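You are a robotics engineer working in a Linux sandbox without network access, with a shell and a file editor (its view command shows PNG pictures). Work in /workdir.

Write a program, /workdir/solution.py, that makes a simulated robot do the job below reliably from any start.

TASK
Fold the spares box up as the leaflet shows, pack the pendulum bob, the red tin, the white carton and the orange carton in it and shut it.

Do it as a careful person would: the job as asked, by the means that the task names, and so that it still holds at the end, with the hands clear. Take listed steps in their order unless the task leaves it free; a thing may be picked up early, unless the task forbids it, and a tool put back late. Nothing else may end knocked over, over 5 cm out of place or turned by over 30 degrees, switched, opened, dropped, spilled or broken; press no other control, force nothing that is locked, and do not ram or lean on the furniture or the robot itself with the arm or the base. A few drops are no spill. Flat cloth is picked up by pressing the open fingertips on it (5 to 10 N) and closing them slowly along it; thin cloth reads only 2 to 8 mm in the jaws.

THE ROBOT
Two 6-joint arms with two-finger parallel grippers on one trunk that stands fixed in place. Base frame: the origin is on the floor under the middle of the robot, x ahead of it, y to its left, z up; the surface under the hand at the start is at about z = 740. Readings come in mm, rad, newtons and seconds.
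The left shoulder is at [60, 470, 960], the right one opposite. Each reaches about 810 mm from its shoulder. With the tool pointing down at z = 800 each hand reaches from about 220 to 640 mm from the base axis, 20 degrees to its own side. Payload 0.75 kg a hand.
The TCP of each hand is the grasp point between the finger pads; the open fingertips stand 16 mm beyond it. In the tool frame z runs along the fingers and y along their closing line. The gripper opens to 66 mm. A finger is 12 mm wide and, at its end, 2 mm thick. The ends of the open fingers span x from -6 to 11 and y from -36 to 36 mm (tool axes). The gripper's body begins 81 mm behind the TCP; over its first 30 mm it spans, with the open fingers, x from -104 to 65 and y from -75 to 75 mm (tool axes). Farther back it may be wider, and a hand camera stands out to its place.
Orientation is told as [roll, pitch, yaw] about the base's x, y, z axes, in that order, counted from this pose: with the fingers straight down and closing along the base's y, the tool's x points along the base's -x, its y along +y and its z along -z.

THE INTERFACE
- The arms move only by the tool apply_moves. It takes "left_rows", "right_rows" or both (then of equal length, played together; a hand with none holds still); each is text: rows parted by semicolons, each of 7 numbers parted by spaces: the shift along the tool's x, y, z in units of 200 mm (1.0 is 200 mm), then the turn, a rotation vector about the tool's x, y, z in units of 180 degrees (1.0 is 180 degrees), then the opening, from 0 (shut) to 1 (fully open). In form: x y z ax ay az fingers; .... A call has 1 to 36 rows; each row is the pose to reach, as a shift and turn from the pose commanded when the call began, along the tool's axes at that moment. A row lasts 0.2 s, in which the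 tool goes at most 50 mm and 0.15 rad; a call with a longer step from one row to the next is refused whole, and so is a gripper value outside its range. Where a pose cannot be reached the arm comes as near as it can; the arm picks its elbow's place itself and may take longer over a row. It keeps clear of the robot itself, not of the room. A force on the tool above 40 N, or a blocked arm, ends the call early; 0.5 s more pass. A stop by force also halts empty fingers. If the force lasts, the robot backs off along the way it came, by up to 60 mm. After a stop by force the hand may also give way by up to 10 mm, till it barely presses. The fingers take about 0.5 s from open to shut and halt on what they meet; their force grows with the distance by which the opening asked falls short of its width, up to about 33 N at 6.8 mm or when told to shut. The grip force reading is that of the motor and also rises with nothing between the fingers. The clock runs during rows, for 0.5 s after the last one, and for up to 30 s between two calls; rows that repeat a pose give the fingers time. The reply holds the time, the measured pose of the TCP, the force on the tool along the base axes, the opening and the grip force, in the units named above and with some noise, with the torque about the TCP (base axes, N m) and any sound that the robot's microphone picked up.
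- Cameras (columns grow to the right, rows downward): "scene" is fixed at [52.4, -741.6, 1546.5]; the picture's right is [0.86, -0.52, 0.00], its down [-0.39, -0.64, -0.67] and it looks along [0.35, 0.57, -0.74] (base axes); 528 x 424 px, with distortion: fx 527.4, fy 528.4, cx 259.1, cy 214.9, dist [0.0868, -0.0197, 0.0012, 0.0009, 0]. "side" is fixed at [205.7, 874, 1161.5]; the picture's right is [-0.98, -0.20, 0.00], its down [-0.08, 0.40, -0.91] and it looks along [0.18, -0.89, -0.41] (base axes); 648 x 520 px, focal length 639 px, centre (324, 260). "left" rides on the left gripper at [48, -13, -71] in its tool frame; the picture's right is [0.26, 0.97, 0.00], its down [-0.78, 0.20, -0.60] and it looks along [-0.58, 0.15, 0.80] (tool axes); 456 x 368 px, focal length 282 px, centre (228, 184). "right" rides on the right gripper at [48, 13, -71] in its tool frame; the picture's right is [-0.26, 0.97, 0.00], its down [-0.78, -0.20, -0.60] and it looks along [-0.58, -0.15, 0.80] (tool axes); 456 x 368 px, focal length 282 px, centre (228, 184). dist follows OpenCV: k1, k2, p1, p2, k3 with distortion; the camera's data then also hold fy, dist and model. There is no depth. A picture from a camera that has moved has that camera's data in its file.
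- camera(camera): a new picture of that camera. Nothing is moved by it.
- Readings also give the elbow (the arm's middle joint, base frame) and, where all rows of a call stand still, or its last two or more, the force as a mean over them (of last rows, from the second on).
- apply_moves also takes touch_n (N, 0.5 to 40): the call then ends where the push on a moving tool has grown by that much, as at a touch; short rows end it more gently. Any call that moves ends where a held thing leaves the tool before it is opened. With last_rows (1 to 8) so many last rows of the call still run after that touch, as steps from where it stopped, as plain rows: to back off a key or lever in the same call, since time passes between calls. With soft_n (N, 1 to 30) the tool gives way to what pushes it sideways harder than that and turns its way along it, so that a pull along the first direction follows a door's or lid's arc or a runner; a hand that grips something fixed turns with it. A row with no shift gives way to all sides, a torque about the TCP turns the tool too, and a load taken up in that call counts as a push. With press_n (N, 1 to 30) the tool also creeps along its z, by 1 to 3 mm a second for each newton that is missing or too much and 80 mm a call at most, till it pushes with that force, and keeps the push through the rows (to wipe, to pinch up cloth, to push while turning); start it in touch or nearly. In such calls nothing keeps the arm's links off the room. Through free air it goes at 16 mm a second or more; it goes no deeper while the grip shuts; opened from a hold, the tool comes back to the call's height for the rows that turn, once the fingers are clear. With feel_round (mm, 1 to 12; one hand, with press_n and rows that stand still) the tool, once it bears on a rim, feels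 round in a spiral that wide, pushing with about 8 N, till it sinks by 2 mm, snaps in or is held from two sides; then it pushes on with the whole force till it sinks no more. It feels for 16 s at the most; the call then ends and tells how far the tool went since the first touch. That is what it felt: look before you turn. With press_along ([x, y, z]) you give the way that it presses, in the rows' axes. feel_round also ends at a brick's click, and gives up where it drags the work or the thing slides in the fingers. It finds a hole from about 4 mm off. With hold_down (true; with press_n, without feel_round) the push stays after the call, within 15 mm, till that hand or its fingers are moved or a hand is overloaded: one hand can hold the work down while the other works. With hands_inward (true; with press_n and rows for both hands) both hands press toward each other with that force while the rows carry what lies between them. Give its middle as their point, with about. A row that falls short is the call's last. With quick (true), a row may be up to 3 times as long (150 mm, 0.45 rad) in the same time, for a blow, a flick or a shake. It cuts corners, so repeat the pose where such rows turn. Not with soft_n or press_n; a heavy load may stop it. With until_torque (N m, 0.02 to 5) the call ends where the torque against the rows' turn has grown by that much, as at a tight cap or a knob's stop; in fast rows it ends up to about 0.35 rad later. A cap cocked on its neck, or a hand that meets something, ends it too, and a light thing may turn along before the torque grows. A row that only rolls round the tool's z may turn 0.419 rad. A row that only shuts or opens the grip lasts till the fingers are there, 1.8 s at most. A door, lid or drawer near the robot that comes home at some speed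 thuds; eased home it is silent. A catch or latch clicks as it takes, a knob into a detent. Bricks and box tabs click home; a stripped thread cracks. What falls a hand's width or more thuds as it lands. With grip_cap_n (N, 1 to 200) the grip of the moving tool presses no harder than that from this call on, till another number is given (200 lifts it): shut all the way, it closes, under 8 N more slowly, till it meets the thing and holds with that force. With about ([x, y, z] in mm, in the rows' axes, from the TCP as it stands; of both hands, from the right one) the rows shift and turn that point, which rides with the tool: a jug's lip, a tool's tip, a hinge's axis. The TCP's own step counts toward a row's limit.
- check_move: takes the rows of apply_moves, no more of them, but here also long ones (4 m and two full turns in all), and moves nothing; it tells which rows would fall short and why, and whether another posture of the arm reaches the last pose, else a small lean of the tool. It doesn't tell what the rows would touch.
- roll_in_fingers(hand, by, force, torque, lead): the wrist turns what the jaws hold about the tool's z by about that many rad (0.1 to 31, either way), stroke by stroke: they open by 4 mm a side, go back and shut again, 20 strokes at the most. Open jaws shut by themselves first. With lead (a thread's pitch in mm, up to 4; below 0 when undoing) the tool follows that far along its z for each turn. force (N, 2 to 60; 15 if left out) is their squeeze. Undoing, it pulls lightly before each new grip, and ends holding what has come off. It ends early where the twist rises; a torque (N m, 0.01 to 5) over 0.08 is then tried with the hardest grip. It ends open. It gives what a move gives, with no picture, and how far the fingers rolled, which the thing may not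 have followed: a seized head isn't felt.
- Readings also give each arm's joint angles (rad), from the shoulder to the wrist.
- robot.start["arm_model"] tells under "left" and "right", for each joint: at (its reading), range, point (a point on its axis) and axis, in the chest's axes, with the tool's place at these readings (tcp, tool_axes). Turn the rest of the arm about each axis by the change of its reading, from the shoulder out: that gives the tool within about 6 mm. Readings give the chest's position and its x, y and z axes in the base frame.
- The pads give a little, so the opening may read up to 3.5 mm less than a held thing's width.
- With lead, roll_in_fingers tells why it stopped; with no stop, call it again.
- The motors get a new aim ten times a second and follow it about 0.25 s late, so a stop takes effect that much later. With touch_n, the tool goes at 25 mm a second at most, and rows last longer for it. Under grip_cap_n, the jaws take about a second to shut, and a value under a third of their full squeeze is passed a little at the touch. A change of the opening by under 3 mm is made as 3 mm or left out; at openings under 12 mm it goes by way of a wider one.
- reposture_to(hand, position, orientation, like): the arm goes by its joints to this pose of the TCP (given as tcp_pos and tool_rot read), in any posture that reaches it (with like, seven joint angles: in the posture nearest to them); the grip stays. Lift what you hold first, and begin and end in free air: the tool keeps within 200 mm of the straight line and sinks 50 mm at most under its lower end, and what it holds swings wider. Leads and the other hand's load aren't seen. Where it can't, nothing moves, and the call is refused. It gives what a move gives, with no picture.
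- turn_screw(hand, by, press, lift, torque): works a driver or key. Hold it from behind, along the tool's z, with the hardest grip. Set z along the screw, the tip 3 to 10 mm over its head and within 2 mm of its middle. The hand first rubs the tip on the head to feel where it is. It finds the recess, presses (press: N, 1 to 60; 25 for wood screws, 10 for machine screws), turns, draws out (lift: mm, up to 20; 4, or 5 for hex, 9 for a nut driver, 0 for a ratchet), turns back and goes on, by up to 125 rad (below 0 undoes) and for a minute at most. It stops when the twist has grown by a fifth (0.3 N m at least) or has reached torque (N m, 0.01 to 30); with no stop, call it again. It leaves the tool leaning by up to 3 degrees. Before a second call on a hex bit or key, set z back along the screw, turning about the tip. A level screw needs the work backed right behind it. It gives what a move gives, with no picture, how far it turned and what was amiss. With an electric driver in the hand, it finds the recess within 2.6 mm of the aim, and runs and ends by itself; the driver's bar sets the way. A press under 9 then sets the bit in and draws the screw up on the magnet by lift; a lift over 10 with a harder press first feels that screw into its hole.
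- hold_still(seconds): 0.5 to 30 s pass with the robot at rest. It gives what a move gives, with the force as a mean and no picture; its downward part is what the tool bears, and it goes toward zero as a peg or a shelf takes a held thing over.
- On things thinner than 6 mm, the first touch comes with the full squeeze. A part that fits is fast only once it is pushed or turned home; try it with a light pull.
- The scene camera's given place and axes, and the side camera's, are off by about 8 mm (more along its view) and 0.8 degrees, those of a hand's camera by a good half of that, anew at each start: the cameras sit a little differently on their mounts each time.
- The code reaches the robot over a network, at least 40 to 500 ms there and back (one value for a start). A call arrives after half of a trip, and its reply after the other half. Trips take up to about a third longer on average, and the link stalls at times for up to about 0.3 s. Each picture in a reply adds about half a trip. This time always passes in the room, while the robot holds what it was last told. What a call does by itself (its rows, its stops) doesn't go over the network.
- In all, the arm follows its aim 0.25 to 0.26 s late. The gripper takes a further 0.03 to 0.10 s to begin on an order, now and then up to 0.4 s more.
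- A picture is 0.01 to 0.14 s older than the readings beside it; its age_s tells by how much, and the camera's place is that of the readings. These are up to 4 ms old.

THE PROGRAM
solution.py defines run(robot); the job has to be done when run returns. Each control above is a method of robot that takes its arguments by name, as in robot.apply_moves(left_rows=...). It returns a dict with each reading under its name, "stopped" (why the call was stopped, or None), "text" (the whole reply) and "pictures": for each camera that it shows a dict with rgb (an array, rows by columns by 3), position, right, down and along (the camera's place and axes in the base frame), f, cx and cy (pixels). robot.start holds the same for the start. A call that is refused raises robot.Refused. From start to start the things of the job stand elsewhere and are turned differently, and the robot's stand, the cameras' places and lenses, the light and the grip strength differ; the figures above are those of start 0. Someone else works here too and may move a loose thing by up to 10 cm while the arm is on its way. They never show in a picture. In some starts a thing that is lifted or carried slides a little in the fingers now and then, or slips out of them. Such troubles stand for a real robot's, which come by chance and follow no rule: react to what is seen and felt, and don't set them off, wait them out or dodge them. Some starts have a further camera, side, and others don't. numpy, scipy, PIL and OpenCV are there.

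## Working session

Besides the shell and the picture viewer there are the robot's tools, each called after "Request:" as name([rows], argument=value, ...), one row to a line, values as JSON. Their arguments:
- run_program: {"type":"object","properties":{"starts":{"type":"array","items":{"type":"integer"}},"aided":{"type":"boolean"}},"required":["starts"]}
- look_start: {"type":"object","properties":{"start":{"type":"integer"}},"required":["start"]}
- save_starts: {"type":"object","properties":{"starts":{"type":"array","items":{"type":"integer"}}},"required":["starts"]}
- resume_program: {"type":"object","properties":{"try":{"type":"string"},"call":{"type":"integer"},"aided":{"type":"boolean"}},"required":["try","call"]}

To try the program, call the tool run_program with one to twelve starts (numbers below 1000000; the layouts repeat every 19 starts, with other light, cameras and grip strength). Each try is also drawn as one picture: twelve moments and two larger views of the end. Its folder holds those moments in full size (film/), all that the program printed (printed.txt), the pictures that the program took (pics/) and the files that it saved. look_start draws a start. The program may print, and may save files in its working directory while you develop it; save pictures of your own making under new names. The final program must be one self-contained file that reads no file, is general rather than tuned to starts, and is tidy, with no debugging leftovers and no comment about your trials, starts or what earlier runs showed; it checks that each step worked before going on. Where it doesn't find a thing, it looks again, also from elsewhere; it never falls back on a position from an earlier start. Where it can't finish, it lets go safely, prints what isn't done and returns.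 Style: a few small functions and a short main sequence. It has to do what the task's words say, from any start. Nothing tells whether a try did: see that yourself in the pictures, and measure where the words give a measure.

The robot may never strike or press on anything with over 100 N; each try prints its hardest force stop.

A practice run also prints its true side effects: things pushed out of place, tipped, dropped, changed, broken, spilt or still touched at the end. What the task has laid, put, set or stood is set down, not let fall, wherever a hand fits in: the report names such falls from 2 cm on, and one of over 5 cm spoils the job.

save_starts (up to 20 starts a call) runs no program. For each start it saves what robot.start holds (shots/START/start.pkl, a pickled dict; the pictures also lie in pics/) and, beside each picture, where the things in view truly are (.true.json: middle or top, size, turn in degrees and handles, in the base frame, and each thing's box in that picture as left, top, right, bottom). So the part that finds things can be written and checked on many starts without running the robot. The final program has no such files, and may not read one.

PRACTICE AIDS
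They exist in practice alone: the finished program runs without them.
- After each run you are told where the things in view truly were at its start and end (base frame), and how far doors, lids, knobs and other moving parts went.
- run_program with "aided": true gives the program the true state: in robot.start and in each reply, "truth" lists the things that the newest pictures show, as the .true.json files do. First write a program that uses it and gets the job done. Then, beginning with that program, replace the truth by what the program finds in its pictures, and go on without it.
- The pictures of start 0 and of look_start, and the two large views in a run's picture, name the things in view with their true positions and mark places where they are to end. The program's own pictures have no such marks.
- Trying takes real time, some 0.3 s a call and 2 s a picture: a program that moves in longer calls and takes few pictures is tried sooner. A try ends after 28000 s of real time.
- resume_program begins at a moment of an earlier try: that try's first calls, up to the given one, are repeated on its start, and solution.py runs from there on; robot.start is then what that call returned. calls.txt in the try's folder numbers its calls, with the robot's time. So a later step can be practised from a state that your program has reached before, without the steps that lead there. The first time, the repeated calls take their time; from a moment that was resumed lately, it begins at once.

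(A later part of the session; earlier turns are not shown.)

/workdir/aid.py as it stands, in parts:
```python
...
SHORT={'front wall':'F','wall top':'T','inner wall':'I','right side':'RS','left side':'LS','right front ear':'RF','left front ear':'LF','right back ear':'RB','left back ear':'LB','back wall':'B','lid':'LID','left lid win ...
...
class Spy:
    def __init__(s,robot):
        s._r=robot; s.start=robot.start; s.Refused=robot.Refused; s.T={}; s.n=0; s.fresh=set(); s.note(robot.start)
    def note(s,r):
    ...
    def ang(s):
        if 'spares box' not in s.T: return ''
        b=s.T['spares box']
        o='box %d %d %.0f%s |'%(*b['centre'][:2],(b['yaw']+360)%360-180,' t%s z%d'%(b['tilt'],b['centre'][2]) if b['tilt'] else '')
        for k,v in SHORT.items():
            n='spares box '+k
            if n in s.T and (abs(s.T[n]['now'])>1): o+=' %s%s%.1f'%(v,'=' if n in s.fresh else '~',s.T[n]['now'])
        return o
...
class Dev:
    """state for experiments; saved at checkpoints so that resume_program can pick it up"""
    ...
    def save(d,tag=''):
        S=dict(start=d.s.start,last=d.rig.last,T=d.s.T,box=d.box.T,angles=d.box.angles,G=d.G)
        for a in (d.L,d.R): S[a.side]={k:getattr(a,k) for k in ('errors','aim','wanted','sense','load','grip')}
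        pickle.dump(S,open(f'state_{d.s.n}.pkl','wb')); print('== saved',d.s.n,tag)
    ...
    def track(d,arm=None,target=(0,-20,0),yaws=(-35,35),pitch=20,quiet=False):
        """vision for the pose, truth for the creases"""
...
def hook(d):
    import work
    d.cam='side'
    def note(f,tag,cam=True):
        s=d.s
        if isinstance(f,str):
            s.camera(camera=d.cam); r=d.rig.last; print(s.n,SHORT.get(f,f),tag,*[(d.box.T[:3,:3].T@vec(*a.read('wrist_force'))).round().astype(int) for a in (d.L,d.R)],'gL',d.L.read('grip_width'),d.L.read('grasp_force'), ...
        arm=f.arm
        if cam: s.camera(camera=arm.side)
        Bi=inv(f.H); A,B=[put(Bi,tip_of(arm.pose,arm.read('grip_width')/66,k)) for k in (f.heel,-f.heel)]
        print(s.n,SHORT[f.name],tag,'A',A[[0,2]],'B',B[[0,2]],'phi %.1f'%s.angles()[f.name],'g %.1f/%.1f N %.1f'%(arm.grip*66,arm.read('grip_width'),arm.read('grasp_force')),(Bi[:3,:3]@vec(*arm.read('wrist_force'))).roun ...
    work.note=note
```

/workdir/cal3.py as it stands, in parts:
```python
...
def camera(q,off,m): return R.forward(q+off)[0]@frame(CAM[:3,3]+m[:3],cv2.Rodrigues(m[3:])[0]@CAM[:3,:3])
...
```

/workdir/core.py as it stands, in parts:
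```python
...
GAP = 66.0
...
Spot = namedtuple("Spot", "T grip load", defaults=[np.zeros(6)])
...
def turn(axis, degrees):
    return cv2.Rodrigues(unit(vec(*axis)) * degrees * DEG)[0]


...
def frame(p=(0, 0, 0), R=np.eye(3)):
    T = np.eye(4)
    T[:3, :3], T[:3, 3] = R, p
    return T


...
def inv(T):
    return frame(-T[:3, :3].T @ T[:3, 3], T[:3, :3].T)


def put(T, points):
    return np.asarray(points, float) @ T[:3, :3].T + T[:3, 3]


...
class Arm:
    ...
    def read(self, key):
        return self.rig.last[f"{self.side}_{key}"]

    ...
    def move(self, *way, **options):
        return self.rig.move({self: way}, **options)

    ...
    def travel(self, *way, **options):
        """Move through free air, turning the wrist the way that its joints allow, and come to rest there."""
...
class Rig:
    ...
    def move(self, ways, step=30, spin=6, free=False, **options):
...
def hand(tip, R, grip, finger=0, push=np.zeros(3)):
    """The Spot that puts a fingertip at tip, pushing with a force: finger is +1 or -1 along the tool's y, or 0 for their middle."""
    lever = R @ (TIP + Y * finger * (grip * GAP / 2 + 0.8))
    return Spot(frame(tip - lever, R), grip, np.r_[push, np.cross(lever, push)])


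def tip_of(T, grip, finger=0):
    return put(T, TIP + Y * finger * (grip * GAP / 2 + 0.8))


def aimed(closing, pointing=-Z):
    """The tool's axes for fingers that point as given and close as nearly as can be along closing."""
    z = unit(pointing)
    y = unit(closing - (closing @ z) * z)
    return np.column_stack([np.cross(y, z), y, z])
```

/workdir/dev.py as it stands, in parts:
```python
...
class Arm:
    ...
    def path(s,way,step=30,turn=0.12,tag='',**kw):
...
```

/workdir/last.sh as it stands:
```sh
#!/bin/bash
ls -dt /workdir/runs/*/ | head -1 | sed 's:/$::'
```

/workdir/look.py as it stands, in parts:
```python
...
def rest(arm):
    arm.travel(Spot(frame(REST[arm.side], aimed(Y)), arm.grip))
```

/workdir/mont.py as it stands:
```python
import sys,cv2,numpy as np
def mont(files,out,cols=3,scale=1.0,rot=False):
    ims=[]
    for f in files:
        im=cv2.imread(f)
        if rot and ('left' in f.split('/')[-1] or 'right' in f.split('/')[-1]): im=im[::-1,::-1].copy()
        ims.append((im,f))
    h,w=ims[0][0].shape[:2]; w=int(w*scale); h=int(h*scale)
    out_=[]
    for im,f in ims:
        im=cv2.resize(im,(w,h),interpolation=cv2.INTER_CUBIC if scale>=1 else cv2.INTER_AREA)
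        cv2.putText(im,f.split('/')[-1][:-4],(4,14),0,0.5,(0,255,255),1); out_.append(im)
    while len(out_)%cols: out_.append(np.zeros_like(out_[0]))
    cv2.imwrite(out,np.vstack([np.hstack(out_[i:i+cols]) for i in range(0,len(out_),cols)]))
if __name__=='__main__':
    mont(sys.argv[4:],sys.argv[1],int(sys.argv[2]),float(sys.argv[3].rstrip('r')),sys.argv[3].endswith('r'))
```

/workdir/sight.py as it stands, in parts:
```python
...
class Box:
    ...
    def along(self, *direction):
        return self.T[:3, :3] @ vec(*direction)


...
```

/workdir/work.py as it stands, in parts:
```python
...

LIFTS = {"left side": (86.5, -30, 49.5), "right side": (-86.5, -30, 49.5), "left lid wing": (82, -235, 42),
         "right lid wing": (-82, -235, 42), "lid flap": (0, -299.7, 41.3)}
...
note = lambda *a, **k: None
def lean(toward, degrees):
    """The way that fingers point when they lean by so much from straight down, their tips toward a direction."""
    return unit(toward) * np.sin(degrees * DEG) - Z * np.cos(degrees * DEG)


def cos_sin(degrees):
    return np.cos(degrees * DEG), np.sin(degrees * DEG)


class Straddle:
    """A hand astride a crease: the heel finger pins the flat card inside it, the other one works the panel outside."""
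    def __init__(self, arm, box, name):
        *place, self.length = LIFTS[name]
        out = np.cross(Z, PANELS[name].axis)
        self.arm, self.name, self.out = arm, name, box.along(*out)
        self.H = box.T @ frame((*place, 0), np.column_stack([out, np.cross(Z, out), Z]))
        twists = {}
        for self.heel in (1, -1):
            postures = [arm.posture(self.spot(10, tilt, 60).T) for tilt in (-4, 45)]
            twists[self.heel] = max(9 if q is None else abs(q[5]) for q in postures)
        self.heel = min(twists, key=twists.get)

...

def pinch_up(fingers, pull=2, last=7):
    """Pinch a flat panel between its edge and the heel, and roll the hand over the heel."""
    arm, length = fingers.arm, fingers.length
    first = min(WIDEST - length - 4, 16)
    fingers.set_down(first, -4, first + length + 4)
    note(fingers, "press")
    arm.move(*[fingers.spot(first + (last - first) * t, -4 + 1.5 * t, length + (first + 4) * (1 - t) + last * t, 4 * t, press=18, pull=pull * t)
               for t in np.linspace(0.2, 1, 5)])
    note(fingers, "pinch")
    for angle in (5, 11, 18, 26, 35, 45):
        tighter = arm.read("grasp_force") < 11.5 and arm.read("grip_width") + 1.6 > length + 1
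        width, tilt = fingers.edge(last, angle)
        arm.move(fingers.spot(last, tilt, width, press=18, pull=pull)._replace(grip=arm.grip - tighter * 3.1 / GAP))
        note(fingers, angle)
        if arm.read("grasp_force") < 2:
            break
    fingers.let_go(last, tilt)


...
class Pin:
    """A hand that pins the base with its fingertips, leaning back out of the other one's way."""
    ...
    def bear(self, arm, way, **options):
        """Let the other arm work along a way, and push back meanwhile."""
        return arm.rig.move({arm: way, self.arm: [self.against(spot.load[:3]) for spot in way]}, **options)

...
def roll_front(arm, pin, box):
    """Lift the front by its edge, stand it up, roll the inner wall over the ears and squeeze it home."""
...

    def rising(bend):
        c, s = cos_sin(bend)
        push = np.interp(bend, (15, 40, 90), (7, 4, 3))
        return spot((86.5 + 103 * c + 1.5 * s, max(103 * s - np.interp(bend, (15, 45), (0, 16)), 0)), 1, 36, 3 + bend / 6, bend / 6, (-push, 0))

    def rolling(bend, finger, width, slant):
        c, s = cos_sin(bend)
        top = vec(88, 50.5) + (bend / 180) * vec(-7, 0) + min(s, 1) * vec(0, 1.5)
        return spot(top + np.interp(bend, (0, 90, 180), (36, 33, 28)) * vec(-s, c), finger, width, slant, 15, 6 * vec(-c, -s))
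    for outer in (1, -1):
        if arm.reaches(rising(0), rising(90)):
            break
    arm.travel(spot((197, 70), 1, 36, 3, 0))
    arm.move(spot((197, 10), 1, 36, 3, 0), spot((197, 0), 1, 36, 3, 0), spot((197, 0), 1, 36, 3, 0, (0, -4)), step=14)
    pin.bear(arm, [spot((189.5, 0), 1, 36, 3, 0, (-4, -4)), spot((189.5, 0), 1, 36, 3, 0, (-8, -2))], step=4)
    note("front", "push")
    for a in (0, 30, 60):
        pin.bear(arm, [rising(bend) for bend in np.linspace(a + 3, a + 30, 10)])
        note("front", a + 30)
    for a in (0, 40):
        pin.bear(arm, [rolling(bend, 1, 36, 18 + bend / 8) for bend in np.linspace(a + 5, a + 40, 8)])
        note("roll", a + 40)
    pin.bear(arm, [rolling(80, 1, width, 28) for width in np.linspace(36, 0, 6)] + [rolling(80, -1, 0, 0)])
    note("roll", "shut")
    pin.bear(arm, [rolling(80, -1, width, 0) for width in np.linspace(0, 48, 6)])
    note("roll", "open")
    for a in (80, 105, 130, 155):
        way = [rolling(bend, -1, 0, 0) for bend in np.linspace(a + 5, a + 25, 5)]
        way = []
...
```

Request:
resume_program(try="043_start14", call=266, aided=true)

```text
start 14: the program ran to its end; ended at 484 s after 44 calls; force stops 0; side effects: wp is still touched; picture: runs/044_start14/film.png
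truly, at the start (base frame, mm): spares box middle [365.0, -130.0, 741.0], turned 171.0 degrees; pendulum bob middle [343.0, 99.0, 749.0], turned -134.0 degrees; spares box inside top [365.0, -131.0, 743.0], turned 171.0 degrees; red tin middle [439.0, 160.0, 749.0], turned 12.0 degrees; white carton middle [322.0, 244.0, 749.0], turned 73.0 degrees; orange carton middle [583.0, -30.0, 750.0], turned -1.0 degrees; spares box right side middle [255.0, -112.0, 741.0], turned to 0.0 degrees (shut 90.0, open 0.0); spares box back wall middle [348.0, -240.0, 741.0], turned to -0.0 degrees (shut 90.0, open 0.0); spares box front wall middle [382.0, -20.0, 741.0], turned to -0.0 degrees (shut 90.0, open 0.0); spares box right back ear middle [238.0, -222.0, 741.0], turned to 0.0 degrees (shut 90.0, open 0.0); spares box left side middle [475.0, -147.0, 741.0], turned to 0.0 degrees (shut 90.0, open 0.0); spares box right front ear middle [273.0, -1.0, 741.0], turned to -0.0 degrees (shut 90.0, open 0.0); spares box wall top middle [387.0, 8.0, 741.0], turned to -0.0 degrees (shut 90.0, open 0.0); spares box left back ear middle [458.0, -256.0, 741.0], turned to 0.0 degrees (shut 90.0, open 0.0); spares box inner wall middle [391.0, 35.0, 741.0], turned to 0.0 degrees (shut 90.0, open 0.0); spares box left front ear middle [492.0, -36.0, 741.0], turned to -0.0 degrees (shut 90.0, open 0.0)
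truly, at the end (base frame, mm): spares box middle [394.0, -101.0, 741.0], turned 177.0 degrees; pendulum bob middle [346.0, 144.0, 749.0], turned -126.0 degrees; spares box inside top [394.0, -103.0, 743.0], turned 177.0 degrees; red tin middle [439.0, 160.0, 749.0], turned 12.0 degrees; white carton middle [322.0, 244.0, 749.0], turned 73.0 degrees; orange carton middle [583.0, -30.0, 750.0], turned -1.0 degrees; spares box back wall middle [389.0, -213.0, 741.0], turned to 0.1 degrees (shut 90.0, open 0.0); spares box right back ear middle [318.0, -186.0, 775.0], turned to 79.3 degrees (shut 90.0, open 0.0); spares box left back ear middle [463.0, -192.0, 775.0], turned to 80.5 degrees (shut 90.0, open 0.0); spares box right side middle [297.0, -97.0, 764.0], turned to 65.4 degrees (shut 90.0, open 0.0); spares box left side middle [491.0, -106.0, 764.0], turned to 63.4 degrees (shut 90.0, open 0.0); spares box right front ear middle [328.0, -11.0, 776.0], turned to 82.1 degrees (shut 90.0, open 0.0); spares box left front ear middle [469.0, -17.0, 776.0], turned to 81.6 degrees (shut 90.0, open 0.0); spares box front wall middle [399.0, 10.0, 742.0], turned to 0.3 degrees (shut 90.0, open 0.0); spares box lid middle [384.0, -318.0, 742.0], turned to -0.1 degrees (shut 90.0, open 0.0); spares box wall top middle [400.0, 38.0, 742.0], turned to 0.1 degrees (shut 90.0, open 0.0)
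truly, parts that move: spares box right side turns from 90 (shut) to 0 (open) degrees: 0 at the start, 0 to 88.6 on the way, 65.4 at the end; spares box back wall turns from 90 (shut) to 0 (open) degrees: -0 at the start, -0 to 0.1 on the way, 0.1 at the end; spares box front wall turns from 90 (shut) to 0 (open) degrees: -0 at the start, -0 to 0.3 on the way, 0.3 at the end; spares box right back ear turns from 90 (shut) to 0 (open) degrees: 0 at the start, 0 to 79.5 on the way, 79.3 at the end; spares box left side turns from 90 (shut) to 0 (open) degrees: 0 at the start, 0 to 82.5 on the way, 63.4 at the end; spares box right front ear turns from 90 (shut) to 0 (open) degrees: -0 at the start, -0.4 to 157 on the way, 82.1 at the end; spares box wall top turns from 90 (shut) to 0 (open) degrees: -0 at the start, -0.1 to 0.1 on the way, 0.1 at the end; spares box left back ear turns from 90 (shut) to 0 (open) degrees: 0 at the start, 0 to 80.8 on the way, 80.5 at the end
```

```bash
cd /workdir; D=$(./last.sh); cat $D/log.txt; python3 - <<E
import glob,cv2,numpy as np
fs=sorted(glob.glob('$D/pics/*side.png'))[-16:]
ims=[cv2.imread(f)[150:400,150:450] for f in fs]
ims+=[ims[0]*0]*(-len(ims)%4)
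cv2.imwrite('v/a.png',np.vstack([np.hstack(ims[i:i+4]) for i in range(0,len(ims),4)]))
E
```

```text
273 track [-2.4 -1.7  0.   0.   0.  -0.1] 112 {'RS': 2.2, 'LS': 0.0, 'RF': 0.0, 'LF': 0.0, 'RB': 0.0, 'LB': 0.0} box 393 -101 -3 | RS=65.3 LS=63.4 RF=82.1 LF=81.7 RB=79.3 LB=80.6
== saved 273 
277 front push [-14  21   5] [ 0 -5 12] gL 35.1 3.5 box 394 -102 -3 | RS=65.4 LS=63.4 RF=82.1 LF=81.7 RB=79.3 LB=80.6  
279 front 30 [ 11 -13  -6] [ 0 -3 13] gL 34.0 0.2 box 394 -102 -3 | RS=65.4 LS=63.4 RF=82.1 LF=81.7 RB=79.3 LB=80.6  
281 front 60 [ 2 -2 -6] [ 1 -1 13] gL 34.0 0.1 box 394 -102 -3 | RS=65.4 LS=63.4 RF=82.1 LF=81.7 RB=79.3 LB=80.6  
283 front 90 [-9 12  3] [ 0 -3 14] gL 34.0 0.0 box 394 -102 -3 | RS=65.4 LS=63.4 RF=82.1 LF=81.6 RB=79.3 LB=80.6  
285 roll 40 [-5  5  4] [ 0 -4 14] gL 34.0 0.1 box 394 -101 -3 | RS=65.4 LS=63.4 RF=82.1 LF=81.6 RB=79.3 LB=80.6  
287 roll 80 [0 0 4] [-1 -2 16] gL 34.0 0.0 box 394 -101 -3 | RS=65.4 LS=63.4 RF=82.1 LF=81.6 RB=79.3 LB=80.5  
289 roll shut [-11  19   2] [-1 -2 16] gL 0.0 24.8 box 394 -101 -3 | RS=65.4 LS=63.4 RF=82.1 LF=81.6 RB=79.3 LB=80.5  
291 roll open [ 15 -22  -5] [-2 -1 14] gL 45.9 0.1 box 394 -101 -3 | RS=65.4 LS=63.4 RF=82.1 LF=81.6 RB=79.3 LB=80.5  
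293 roll 105 [-3  5  2] [ 1 -1 12] gL 40.0 0.1 box 394 -101 -3 | RS=65.4 LS=63.4 RF=82.1 LF=81.6 RB=79.3 LB=80.5  
295 roll 130 [ 3 -4  3] [ 1 -1 12] gL 25.9 0.0 box 394 -101 -3 | RS=65.4 LS=63.4 RF=82.1 LF=81.6 RB=79.3 LB=80.5  
297 roll 155 [ 14 -20  -6] [ 0 -1 12] gL 16.5 0.1 box 394 -101 -3 | RS=65.4 LS=63.4 RF=82.1 LF=81.6 RB=79.3 LB=80.5  
299 roll 180 [ 13 -20  -6] [ 0 -2 12] gL 4.1 0.1 box 394 -101 -3 | RS=65.4 LS=63.4 RF=82.1 LF=81.6 RB=79.3 LB=80.5  
301 roll squeeze [  7 -11  -7] [-1 -1 12] gL 0.0 25.5 box 394 -101 -3 | RS=65.4 LS=63.4 RF=82.1 LF=81.6 RB=79.3 LB=80.5  
303 roll free [ 15 -20  -6] [ 0  0 13] gL 25.9 0.0 box 394 -101 -3 | RS=65.4 LS=63.4 RF=82.1 LF=81.6 RB=79.3 LB=80.5  
308 track [-1.7 -0.3  0.2 -0.  -0.   0.2] 130 {'RS': 0.4, 'LS': -0.9, 'RF': -0.3, 'LF': 0.1, 'RB': 0.0, 'LB': -1.1} box 394 -101 -3 | RS=65.4 LS=63.4 RF=82.1 LF=81.6 RB=79.3 LB=80.5
== saved 308 
```

View /workdir/v/a.png

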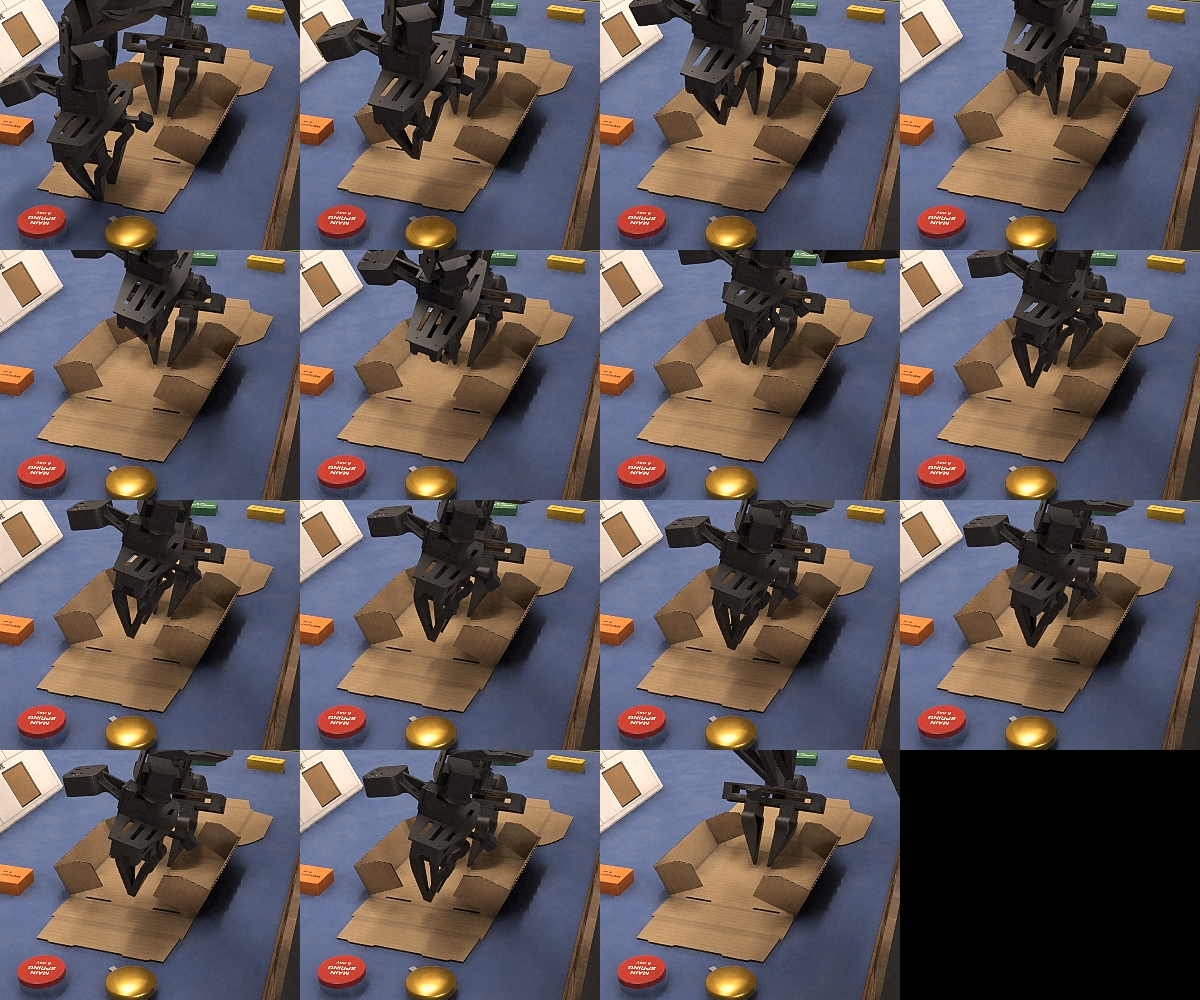

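```bash
cd /workdir; python3 - <<'E'
s=open('aid.py').read()
s=s.replace("""            s.camera(camera=d.cam); r=d.rig.last; print(s.n,SHORT.get(f,f),tag,""","""            s.camera(camera=d.cam); r=d.rig.last; a=d.arm or d.L; print(s.n,SHORT.get(f,f),tag,*[put(inv(d.box.T),tip_of(a.pose,a.read('grip_width')/66,k)) for k in (1,-1)],""")
s=s.replace("d.cam='side'\n","d.cam='side'; d.arm=None\n")
s=s.replace("""        for k,v in SHORT.items():
            n='spares box '+k
            if n in s.T and (abs(s.T[n]['now'])>1):""","""        for k,v in SHORT.items():
            n='spares box '+k
            if n in s.T and (abs(s.T[n]['now'])>1) and v not in s.hide:""")
s=s.replace("s.fresh=set(); s.note(robot.start)","s.fresh=set(); s.hide=(); s.note(robot.start)")
open('aid.py','w').write(s)
E
cat > solution.py <<'E'
import sys; sys.path.insert(0,'/workdir')
from aid import *
from work import *
import work
@guard
def run(s):
    d=Dev(s,('044_start14',273)); R,L=d.R,d.L; hook(d); s.hide='RS LS RF LF RB LB'.split(); d.cam='left'
    R.move(Spot(frame(Z*60)@R.pose,R.grip),free=True)
    box=d.box; pin=Pin(R,d.box,(0,-35),(0,-1),30); arm=L; note=work.note
    u, v = box.along(1, 0, 0), box.along(0, 1, 0)
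    def spot(place, finger, width, slant, aside, push=(0, 0)):
        R = aimed(outer * v, turn(v, -aside) @ lean(-v, slant))
        return hand(box.at(0, *place), R, max(width - 1.6, 0) / GAP, finger * outer, box.along(0, *push))
    outer=1
    for N in (8,12):
        arm.travel(spot((197, 70), 1, 36, 3, 0))
        arm.move(spot((197, 10), 1, 36, 3, 0), spot((197, 0), 1, 36, 3, 0), spot((197, 0), 1, 36, 3, 0, (0, -4)), step=14); note('front','down')
        pin.bear(arm, [spot((189.5, 0), 1, 36, 3, 0, (-4, -4)), spot((189.5, 0), 1, 36, 3, 0, (-N, -2))], step=4); note('front','push')
        for bend in (0,1,2,4,6,9,12,15):
            c,sn=cos_sin(bend)
            pin.bear(arm,[spot((86.5+103*c,103*sn),1,36,3,0,(-N,0))]); note('front',bend)
        arm.travel(spot((207, 70), 1, 36, 3, 0))
E
```

```text
(no output)
```

Request:
resume_program(try="044_start14", call=273, aided=true)

```text
start 14: the program ran to its end; ended at 473 s after 47 calls; force stops 0; side effects: wp is still touched; picture: runs/045_start14/film.png
truly, at the start (base frame, mm): spares box middle [365.0, -130.0, 741.0], turned 171.0 degrees; pendulum bob middle [343.0, 99.0, 749.0], turned -134.0 degrees; spares box inside top [365.0, -131.0, 743.0], turned 171.0 degrees; red tin middle [439.0, 160.0, 749.0], turned 12.0 degrees; white carton middle [322.0, 244.0, 749.0], turned 73.0 degrees; orange carton middle [583.0, -30.0, 750.0], turned -1.0 degrees; spares box right side middle [255.0, -112.0, 741.0], turned to 0.0 degrees (shut 90.0, open 0.0); spares box back wall middle [348.0, -240.0, 741.0], turned to -0.0 degrees (shut 90.0, open 0.0); spares box front wall middle [382.0, -20.0, 741.0], turned to -0.0 degrees (shut 90.0, open 0.0); spares box right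 back ear middle [238.0, -222.0, 741.0], turned to 0.0 degrees (shut 90.0, open 0.0); spares box left side middle [475.0, -147.0, 741.0], turned to 0.0 degrees (shut 90.0, open 0.0); spares box right front ear middle [273.0, -1.0, 741.0], turned to -0.0 degrees (shut 90.0, open 0.0); spares box wall top middle [387.0, 8.0, 741.0], turned to -0.0 degrees (shut 90.0, open 0.0); spares box left back ear middle [458.0, -256.0, 741.0], turned to 0.0 degrees (shut 90.0, open 0.0); spares box inner wall middle [391.0, 35.0, 741.0], turned to 0.0 degrees (shut 90.0, open 0.0); spares box left front ear middle [492.0, -36.0, 741.0], turned to -0.0 degrees (shut 90.0, open 0.0)
truly, at the end (base frame, mm): spares box middle [392.0, -105.0, 741.0], turned 177.0 degrees; pendulum bob middle [346.0, 144.0, 749.0], turned -126.0 degrees; spares box inside top [392.0, -107.0, 743.0], turned 177.0 degrees; red tin middle [439.0, 160.0, 749.0], turned 12.0 degrees; white carton middle [322.0, 244.0, 749.0], turned 73.0 degrees; orange carton middle [583.0, -30.0, 750.0], turned -1.0 degrees; spares box back wall middle [386.0, -216.0, 741.0], turned to 0.1 degrees (shut 90.0, open 0.0); spares box left back ear middle [460.0, -197.0, 775.0], turned to 80.5 degrees (shut 90.0, open 0.0); spares box inner wall middle [402.0, 61.0, 742.0], turned to -0.0 degrees (shut 90.0, open 0.0); spares box right back ear middle [315.0, -189.0, 775.0], turned to 79.3 degrees (shut 90.0, open 0.0); spares box wall top middle [400.0, 34.0, 742.0], turned to -0.2 degrees (shut 90.0, open 0.0); spares box left side middle [490.0, -111.0, 764.0], turned to 63.4 degrees (shut 90.0, open 0.0); spares box right side middle [296.0, -100.0, 764.0], turned to 65.4 degrees (shut 90.0, open 0.0); spares box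 front wall middle [399.0, 6.0, 742.0], turned to 0.4 degrees (shut 90.0, open 0.0); spares box left front ear middle [469.0, -22.0, 776.0], turned to 81.6 degrees (shut 90.0, open 0.0); spares box right front ear middle [327.0, -14.0, 776.0], turned to 82.0 degrees (shut 90.0, open 0.0)
truly, parts that move: spares box right side turns from 90 (shut) to 0 (open) degrees: 0 at the start, 0 to 65.4 on the way, 65.4 at the end; spares box back wall turns from 90 (shut) to 0 (open) degrees: -0 at the start, -0 to 0.1 on the way, 0.1 at the end; spares box front wall turns from 90 (shut) to 0 (open) degrees: -0 at the start, -0 to 7.3 on the way, 0.4 at the end; spares box right back ear turns from 90 (shut) to 0 (open) degrees: 0 at the start, 0 to 79.3 on the way, 79.3 at the end; spares box left side turns from 90 (shut) to 0 (open) degrees: 0 at the start, 0 to 63.4 on the way, 63.4 at the end; spares box right front ear turns from 90 (shut) to 0 (open) degrees: -0 at the start, -0 to 82.2 on the way, 82 at the end; spares box wall top turns from 90 (shut) to 0 (open) degrees: -0 at the start, -0.2 to 10.6 on the way, -0.2 at the end; spares box left back ear turns from 90 (shut) to 0 (open) degrees: 0 at the start, 0 to 80.6 on the way, 80.5 at the end
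```

```bash
cd /workdir; D=$(./last.sh); cat $D/log.txt; python3 mont.py v/a.png 3 1r $(ls $D/pics/*left.png | tail -20 | sed -n '1p;2p;5p;11p;12p;16p')
```

```text
279 front down [ -1.6 196.5  -0.2] [ -1.7 161.1   1.7] [ 1 -3  9] [1 1 9] gL 33.8 0.0 box 392 -103 -2 |  
281 front push [ -0.4 187.5   0.8] [ -0.3 150.5   3.2] [-13  20   6] [ 2 -3 11] gL 35.4 4.9 box 392 -103 -3 |  
283 front 0 [ -0.2 187.2  -0. ] [ -0.  150.3   2.4] [-4 12  4] [ 2 -3 10] gL 35.4 4.4 box 392 -104 -3 |  
285 front 1 [ -0.4 186.9  -0. ] [ -0.3 150.    2.4] [ 0  6 -7] [ 2 -4 11] gL 35.4 4.5 box 392 -104 -3 |  
287 front 2 [ -0.4 186.8   1. ] [ -0.3 150.2   3.5] [ 0  6 -8] [ 3 -3 11] gL 35.1 4.5 box 392 -104 -3 |  
289 front 4 [ -0.5 186.8   3.1] [ -0.4 150.2   5.5] [ 1  5 -9] [ 3 -3 11] gL 35.1 3.3 box 392 -104 -3 | F=1.7  
291 front 6 [ -0.  186.3   7.3] [  0.1 149.7   9.7] [ 2  6 -8] [ 2 -4 11] gL 35.1 3.4 box 392 -104 -3 | F=2.9 T=1.6 I=1.2  
293 front 9 [ -0.4 186.6  11.7] [ -0.3 150.   14.1] [ 0  6 -8] [ 1 -4 10] gL 35.1 3.5 box 392 -104 -3 | F=4.0 T=3.0 I=2.6  
295 front 12 [ -0.4 184.7  18.2] [ -0.3 148.1  20.7] [ 0  7 -8] [ 1 -4 12] gL 35.1 3.7 box 392 -104 -3 | F=5.5 T=5.0 I=4.4  
297 front 15 [ -0.  183.5  25. ] [  0.1 146.9  27.5] [ 0  7 -6] [ 1 -4 10] gL 35.1 3.3 box 392 -104 -3 | F=7.3 T=7.5 I=6.8  
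301 front down [  0.  197.2  -0.5] [  0.1 161.8   1.4] [ 2 -3  7] [ 1 -4 10] gL 33.8 0.1 box 392 -104 -3 |  
303 front push [ -1.6 186.5   0. ] [ -1.5 149.4   2.4] [-12  22   5] [ 6 -3  8] gL 35.6 5.7 box 392 -104 -3 |  
305 front 0 [ -0.8 185.8   0.5] [ -0.6 148.4   3. ] [-8 20  4] [ 5 -4  9] gL 35.9 6.4 box 392 -105 -3 |  
307 front 1 [ -0.4 185.3   0.5] [ -0.1 147.9   3.1] [ 3  7 -7] [ 5 -3  9] gL 35.9 5.8 box 392 -105 -3 |  
309 front 2 [ -0.1 185.    1. ] [  0.1 147.9   3.6] [ 2  9 -8] [ 5 -4  9] gL 35.6 6.2 box 392 -105 -3 |  
311 front 4 [  0.5 185.7   3.1] [  0.8 148.7   5.6] [ 1  9 -9] [ 5 -5 10] gL 35.4 4.6 box 392 -105 -3 | F=1.7  
313 front 6 [  0.3 185.3   7. ] [  0.6 148.4   9.6] [ 1 10 -8] [ 4 -4  9] gL 35.4 5.0 box 392 -105 -3 | F=2.4 T=1.7 I=1.3  
315 front 9 [ -0.1 184.1  12.7] [  0.1 147.2  15.3] [ 0  9 -8] [ 5 -5 10] gL 35.4 5.3 box 392 -105 -3 | F=3.1 T=4.1 I=3.7  
317 front 12 [  0.4 182.8  18.5] [  0.5 145.8  21.1] [ 0 11 -8] [ 4 -4 10] gL 35.4 4.7 box 392 -105 -3 | F=3.5 T=7.4 I=7.0  
319 front 15 [  1.3 180.8  26.1] [  1.4 143.9  28.8] [ 0 10 -7] [ 3 -5 10] gL 35.4 4.5 box 392 -106 -3 | F=4.7 T=10.6 I=10.0  
```

View /workdir/v/a.png

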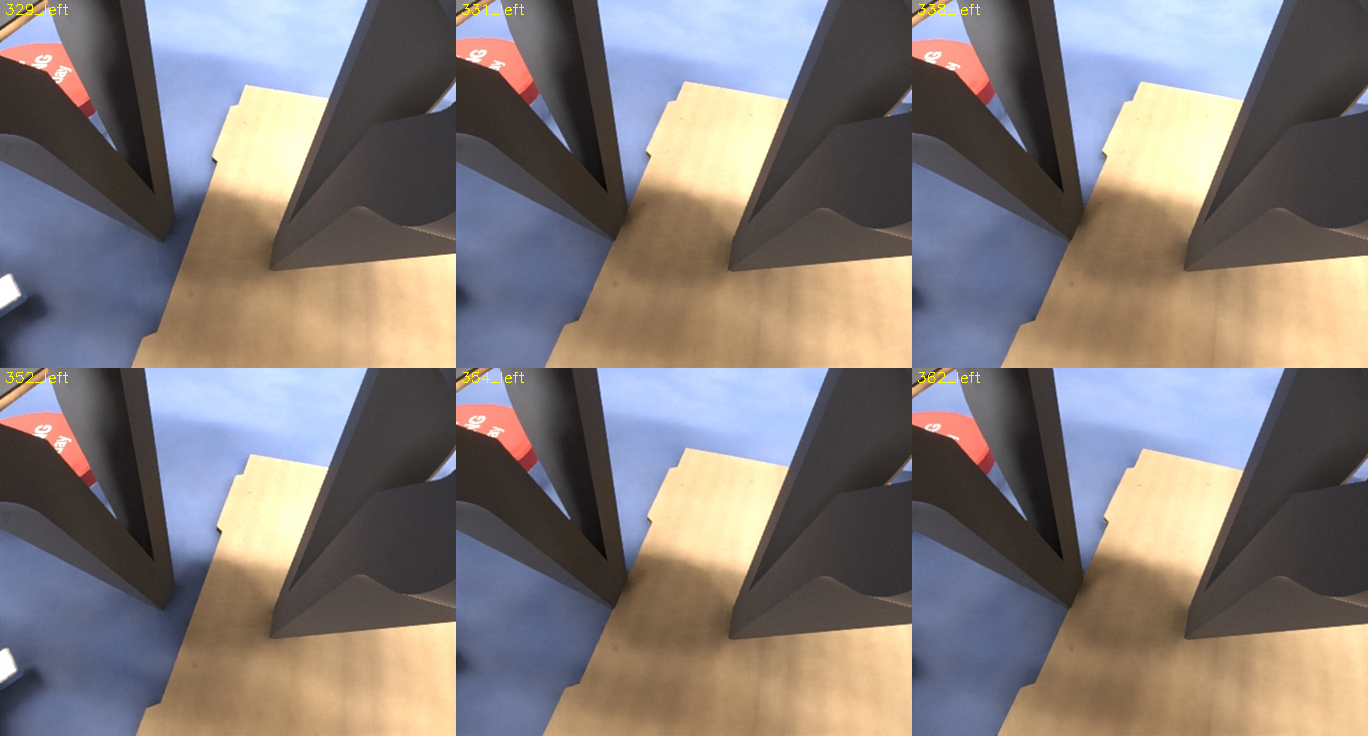

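```bash
cd /workdir; python3 - <<'E'
s=open('work.py').read()
s=s.replace("""    for a in (0, 30, 60):
        pin.bear(arm, [rising(bend) for bend in np.linspace(a + 3, a + 30, 10)])
        note("front", a + 30)
""","""    pin.bear(arm, [rising(bend) for bend in (0, 0, 0.5, 1, 1, 1.5, 2, 2, 3, 4, 5, 6, 7.5, 9, 10.5, 12)])
    note("front", 12)
    for a in (12, 38, 64):
        pin.bear(arm, [rising(bend) for bend in np.linspace(a + 2, a + 26, 13)])
        note("front", a + 26)
""").replace("(15, 40, 90), (7, 4, 3)","(15, 40, 90), (9, 4, 3)").replace("(-8, -2)","(-9, -2)")
open('work.py','w').write(s)
E
cat > solution.py <<'E'
import sys; sys.path.insert(0,'/workdir')
from aid import *
from work import *
@guard
def run(s):
    d=Dev(s,('044_start14',273)); R,L=d.R,d.L; hook(d); s.hide=('RB','LB')
    R.move(Spot(frame(Z*60)@R.pose,R.grip),free=True)
    pin=Pin(R,d.box,(0,-35),(0,-1),30); d.track(L,target=(0,90,0)); d.save()
    roll_front(L,pin,d.box)
    d.track(L,target=(0,60,0))
    d.save(); s.camera(camera='side'); s.camera(camera='scene')
E
cat > strip.py <<'E'
import glob,cv2,numpy as np,sys,subprocess
D=subprocess.check_output('./last.sh').decode().strip()
cam,n=sys.argv[1],int(sys.argv[2]); box=[int(x) for x in sys.argv[3:7]] or [150,150,450,400]; cols=int(sys.argv[7]) if len(sys.argv)>7 else 4
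fs=sorted(glob.glob(f'{D}/pics/*{cam}.png'),key=lambda f:int(f.split('/')[-1].split('_')[0]))[-n:]
ims=[cv2.imread(f)[box[1]:box[3],box[0]:box[2]] for f in fs]
ims+=[ims[0]*0]*(-len(ims)%cols)
cv2.imwrite('v/a.png',np.vstack([np.hstack(ims[i:i+cols]) for i in range(0,len(ims),cols)]))
E
```

```text
(no output)
```

Request:
resume_program(try="044_start14", call=273, aided=true)

```text
start 14: the program ran to its end; ended at 501 s after 46 calls; force stops 0; side effects: wp is still touched; picture: runs/046_start14/film.png
truly, at the start (base frame, mm): spares box middle [365.0, -130.0, 741.0], turned 171.0 degrees; pendulum bob middle [343.0, 99.0, 749.0], turned -134.0 degrees; spares box inside top [365.0, -131.0, 743.0], turned 171.0 degrees; red tin middle [439.0, 160.0, 749.0], turned 12.0 degrees; white carton middle [322.0, 244.0, 749.0], turned 73.0 degrees; orange carton middle [583.0, -30.0, 750.0], turned -1.0 degrees; spares box right side middle [255.0, -112.0, 741.0], turned to 0.0 degrees (shut 90.0, open 0.0); spares box back wall middle [348.0, -240.0, 741.0], turned to -0.0 degrees (shut 90.0, open 0.0); spares box front wall middle [382.0, -20.0, 741.0], turned to -0.0 degrees (shut 90.0, open 0.0); spares box right back ear middle [238.0, -222.0, 741.0], turned to 0.0 degrees (shut 90.0, open 0.0); spares box left side middle [475.0, -147.0, 741.0], turned to 0.0 degrees (shut 90.0, open 0.0); spares box right front ear middle [273.0, -1.0, 741.0], turned to -0.0 degrees (shut 90.0, open 0.0); spares box wall top middle [387.0, 8.0, 741.0], turned to -0.0 degrees (shut 90.0, open 0.0); spares box left back ear middle [458.0, -256.0, 741.0], turned to 0.0 degrees (shut 90.0, open 0.0); spares box inner wall middle [391.0, 35.0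, 741.0], turned to 0.0 degrees (shut 90.0, open 0.0); spares box left front ear middle [492.0, -36.0, 741.0], turned to -0.0 degrees (shut 90.0, open 0.0)
truly, at the end (base frame, mm): spares box middle [392.0, -104.0, 741.0], turned 177.0 degrees; pendulum bob middle [346.0, 144.0, 749.0], turned -126.0 degrees; spares box inside top [392.0, -106.0, 743.0], turned 177.0 degrees; red tin middle [439.0, 160.0, 749.0], turned 12.0 degrees; white carton middle [322.0, 244.0, 749.0], turned 73.0 degrees; orange carton middle [583.0, -30.0, 750.0], turned -1.0 degrees; spares box back wall middle [387.0, -215.0, 741.0], turned to 0.1 degrees (shut 90.0, open 0.0); spares box left back ear middle [461.0, -195.0, 775.0], turned to 80.5 degrees (shut 90.0, open 0.0); spares box right back ear middle [316.0, -189.0, 775.0], turned to 79.3 degrees (shut 90.0, open 0.0); spares box left side middle [490.0, -109.0, 764.0], turned to 63.4 degrees (shut 90.0, open 0.0); spares box right side middle [296.0, -99.0, 764.0], turned to 65.4 degrees (shut 90.0, open 0.0); spares box right front ear middle [326.0, -14.0, 776.0], turned to 82.0 degrees (shut 90.0, open 0.0); spares box left front ear middle [468.0, -20.0, 776.0], turned to 81.6 degrees (shut 90.0, open 0.0); spares box front wall middle [398.0, 7.0, 742.0], turned to 0.3 degrees (shut 90.0, open 0.0); spares box lid middle [382.0, -321.0, 742.0], turned to -0.1 degrees (shut 90.0, open 0.0); spares box wall top middle [399.0, 35.0, 742.0], turned to -0.4 degrees (shut 90.0, open 0.0)
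truly, parts that move: spares box right side turns from 90 (shut) to 0 (open) degrees: 0 at the start, 0 to 65.4 on the way, 65.4 at the end; spares box back wall turns from 90 (shut) to 0 (open) degrees: -0 at the start, -0 to 0.1 on the way, 0.1 at the end; spares box front wall turns from 90 (shut) to 0 (open) degrees: -0 at the start, -0 to 5 on the way, 0.3 at the end; spares box right back ear turns from 90 (shut) to 0 (open) degrees: 0 at the start, 0 to 79.3 on the way, 79.3 at the end; spares box left side turns from 90 (shut) to 0 (open) degrees: 0 at the start, 0 to 63.4 on the way, 63.4 at the end; spares box right front ear turns from 90 (shut) to 0 (open) degrees: -0 at the start, -0 to 82.1 on the way, 82 at the end; spares box wall top turns from 90 (shut) to 0 (open) degrees: -0 at the start, -0.4 to 5.7 on the way, -0.4 at the end; spares box left back ear turns from 90 (shut) to 0 (open) degrees: 0 at the start, 0 to 80.6 on the way, 80.5 at the end
```

```bash
cd /workdir; D=$(./last.sh); cat $D/log.txt; python3 strip.py side 16
```

```text
280 track [-3.  -1.6  0.   0.   0.  -1.1] 109 {'RS': 2.2, 'LS': 0.0, 'RF': 0.0, 'LF': 0.0, 'RB': 0.0, 'LB': 0.0} box 392 -103 -2 | RS=65.4 LS=63.4 RF=82.1 LF=81.6
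== saved 280 
284 front push [ -0.4 188.9   0.6] [ -0.2 151.9   2.5] [-13  21   7] [-2 -7 12] gL 35.4 5.1 box 392 -103 -3 | RS=65.4 LS=63.4 RF=82.1 LF=81.6  
286 front 12 [  1.2 186.   19. ] [  1.3 149.4  22.4] [ 8 -1 -6] [ 0 -5 11] gL 35.1 4.6 box 392 -104 -3 | F=5.0 T=5.7 I=5.2 RS=65.4 LS=63.4 RF=82.1 LF=81.6  
288 front 38 [ -9.6 158.   48.5] [-10.8 122.9  54.4] [ 6 -6 -6] [ 0 -3 12] gL 34.0 0.0 box 392 -104 -3 | RS=65.4 LS=63.4 RF=82.1 LF=81.6  
290 front 64 [ -5.3 123.8  76.6] [-7.4 89.3 85.2] [ 0  0 -6] [ 2 -1 12] gL 34.0 0.1 box 392 -104 -3 | RS=65.4 LS=63.4 RF=82.0 LF=81.6  
292 front 90 [-5.5 80.8 88.9] [-8.7 47.  99.7] [-9 12  2] [-3 -3 12] gL 34.0 0.0 box 392 -104 -3 | RS=65.4 LS=63.4 RF=82.0 LF=81.6  
294 roll 40 [-14.1  52.6  75.7] [-18.5  19.9  89.2] [-4  6  3] [-1 -3 13] gL 34.0 0.0 box 392 -104 -3 | RS=65.4 LS=63.4 RF=82.0 LF=81.6  
296 roll 80 [-4.5 52.3 51.8] [-9.  20.6 67.4] [ 2 -2  5] [-5 -3 14] gL 34.0 0.1 box 392 -104 -3 | RS=65.4 LS=63.4 RF=82.0 LF=81.6  
298 roll shut [-7.  53.3 49. ] [-7.  51.7 48.9] [-11  19   2] [-4 -2 13] gL 0.0 24.9 box 392 -104 -3 | RS=65.4 LS=63.4 RF=82.0 LF=81.6  
300 roll open [ -5.2 102.2  40.8] [-5.6 54.7 39.5] [ 15 -22  -6] [-4 -3 14] gL 45.9 0.0 box 392 -104 -3 | RS=65.4 LS=63.4 RF=82.0 LF=81.6  
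302 roll 105 [-2.7 96.3 35.8] [-2.7 54.7 35.1] [-3  4  2] [-2  1 13] gL 40.0 0.1 box 392 -104 -3 | RS=65.4 LS=63.4 RF=82.0 LF=81.6  
304 roll 130 [-2.5 88.8 26. ] [-2.5 61.3 25.5] [ 3 -5  2] [-2 -1 13] gL 25.9 0.0 box 392 -104 -3 | RS=65.4 LS=63.4 RF=82.0 LF=81.6  
306 roll 155 [-2.5 89.6 16. ] [-2.5 71.5 15.6] [ 14 -21  -6] [-1  0 13] gL 16.5 0.0 box 392 -104 -3 | RS=65.4 LS=63.4 RF=82.0 LF=81.6  
308 roll 180 [-0.3 88.6 16.7] [-0.3 82.9 16.6] [ 13 -21  -6] [-3 -1 12] gL 4.1 0.0 box 392 -104 -3 | RS=65.4 LS=63.4 RF=82.0 LF=81.6  
310 roll squeeze [-0.  86.7 17.4] [-0.  85.1 17.3] [ 13 -21  -6] [-1 -1 12] gL 0.0 26.4 box 392 -104 -3 | RS=65.4 LS=63.4 RF=82.0 LF=81.6  
312 roll free [-0.  99.4 17. ] [-0.  71.9 16.7] [ 14 -20  -6] [-2 -1 13] gL 25.9 0.1 box 392 -104 -3 | RS=65.4 LS=63.4 RF=82.0 LF=81.6  
317 track [-0.4 -1.  -0.   0.  -0.   0.2] 162 {'RS': 0.0, 'LS': 0.3, 'RF': -0.0, 'LF': -1.6, 'RB': 0.0, 'LB': 0.6} box 392 -104 -3 | RS=65.4 LS=63.4 RF=82.0 LF=81.6
== saved 317 
```

View /workdir/v/a.png

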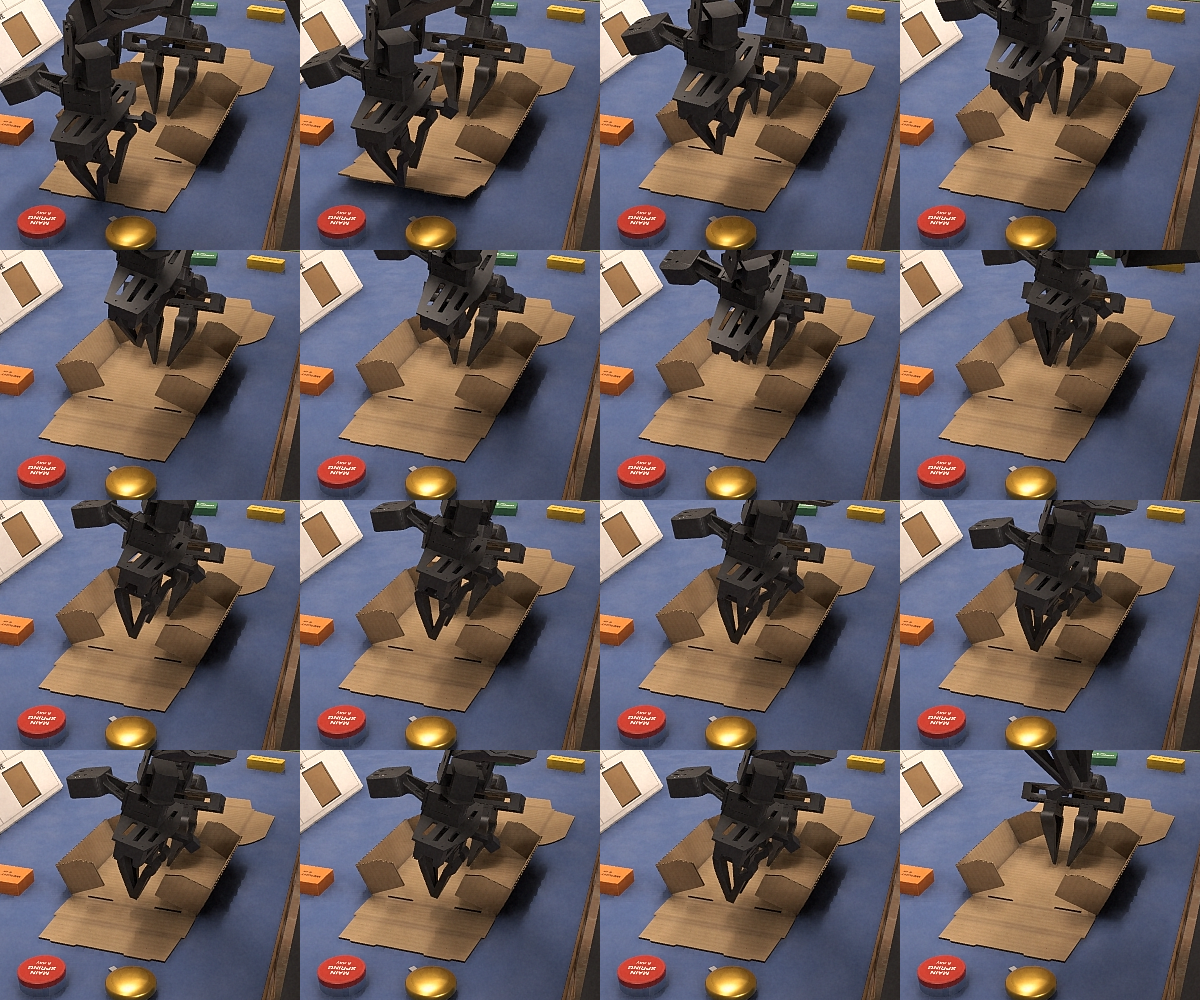

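```bash
cd /workdir; python3 - <<'E'
s=open('work.py').read()
s=s.replace('''LIFTS = {''','''LIFTS = {"inner wall": (0, 142.3, 47.2), ''')
s=s.replace("def pinch_up(fingers, pull=2, last=7):","def pinch_up(fingers, angles=(5, 11, 18, 26, 35, 45), pull=2, last=7):").replace("    for angle in (5, 11, 18, 26, 35, 45):","    for angle in angles:")
s=s.replace("for tilt in (-4, 45)]","for tilt in (-4, 25)]")
a=s.index("    def rising(bend):"); b=s.index("    def rolling(")
s=s[:a]+'''    def rising(bend):
        c, s = cos_sin(bend)
        push = np.interp(bend, (15, 40, 90), (6, 4, 3))
        overlap = np.interp(bend, (5, 45), (8, 17))
        return spot((86.5 + 102 * c - overlap * np.interp(bend, (60, 90), (0.5, -0.1)), max(102 * s - overlap, 1)), 1, 36, 28, bend / 6, (-push, 0))

'''+s[b:]
a=s.index("    arm.travel(spot((197, 70)"); b=s.index("    for a in (12, 38, 64)")
s=s[:a]+'''    arm.travel(spot((195, 70), 1, 36, 28, 0))
    arm.move(spot((195, 10), 1, 36, 28, 0), spot((195, 1), 1, 36, 28, 0), spot((195, 1), 1, 36, 28, 0, (0, -1)), step=14)
    pin.bear(arm, [spot((185, 1), 1, 36, 28, 0, (-2, -1)), rising(5)], step=4)
    note("front", "push")
    pin.bear(arm, [rising(bend) for bend in (5, 5.5, 6, 7, 8, 9, 10.5, 12)])
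    note("front", 12)
'''+s[b:]
s=s.replace("rolling(bend, 1, 36, 18 + bend / 8)","rolling(bend, 1, 36, 28)")
open('work.py','w').write(s)
E
cat > solution.py <<'E'
import sys; sys.path.insert(0,'/workdir')
from aid import *
from work import *
@guard
def run(s):
    d=Dev(s,('044_start14',273)); R,L=d.R,d.L; hook(d); s.hide=('RB','LB')
    R.move(Spot(frame(Z*60)@R.pose,R.grip),free=True); rest(R)
    pinch_up(Straddle(L,d.box,'inner wall'),(5,11,18,26,30)); rest(L)
    pin=Pin(R,d.box,(0,-35),(0,-1),30); d.track(L,target=(0,90,0)); d.save()
    roll_front(L,pin,d.box)
    d.track(L,target=(0,60,0))
    d.save(); s.camera(camera='side'); s.camera(camera='scene')
E
```

```text
(no output)
```

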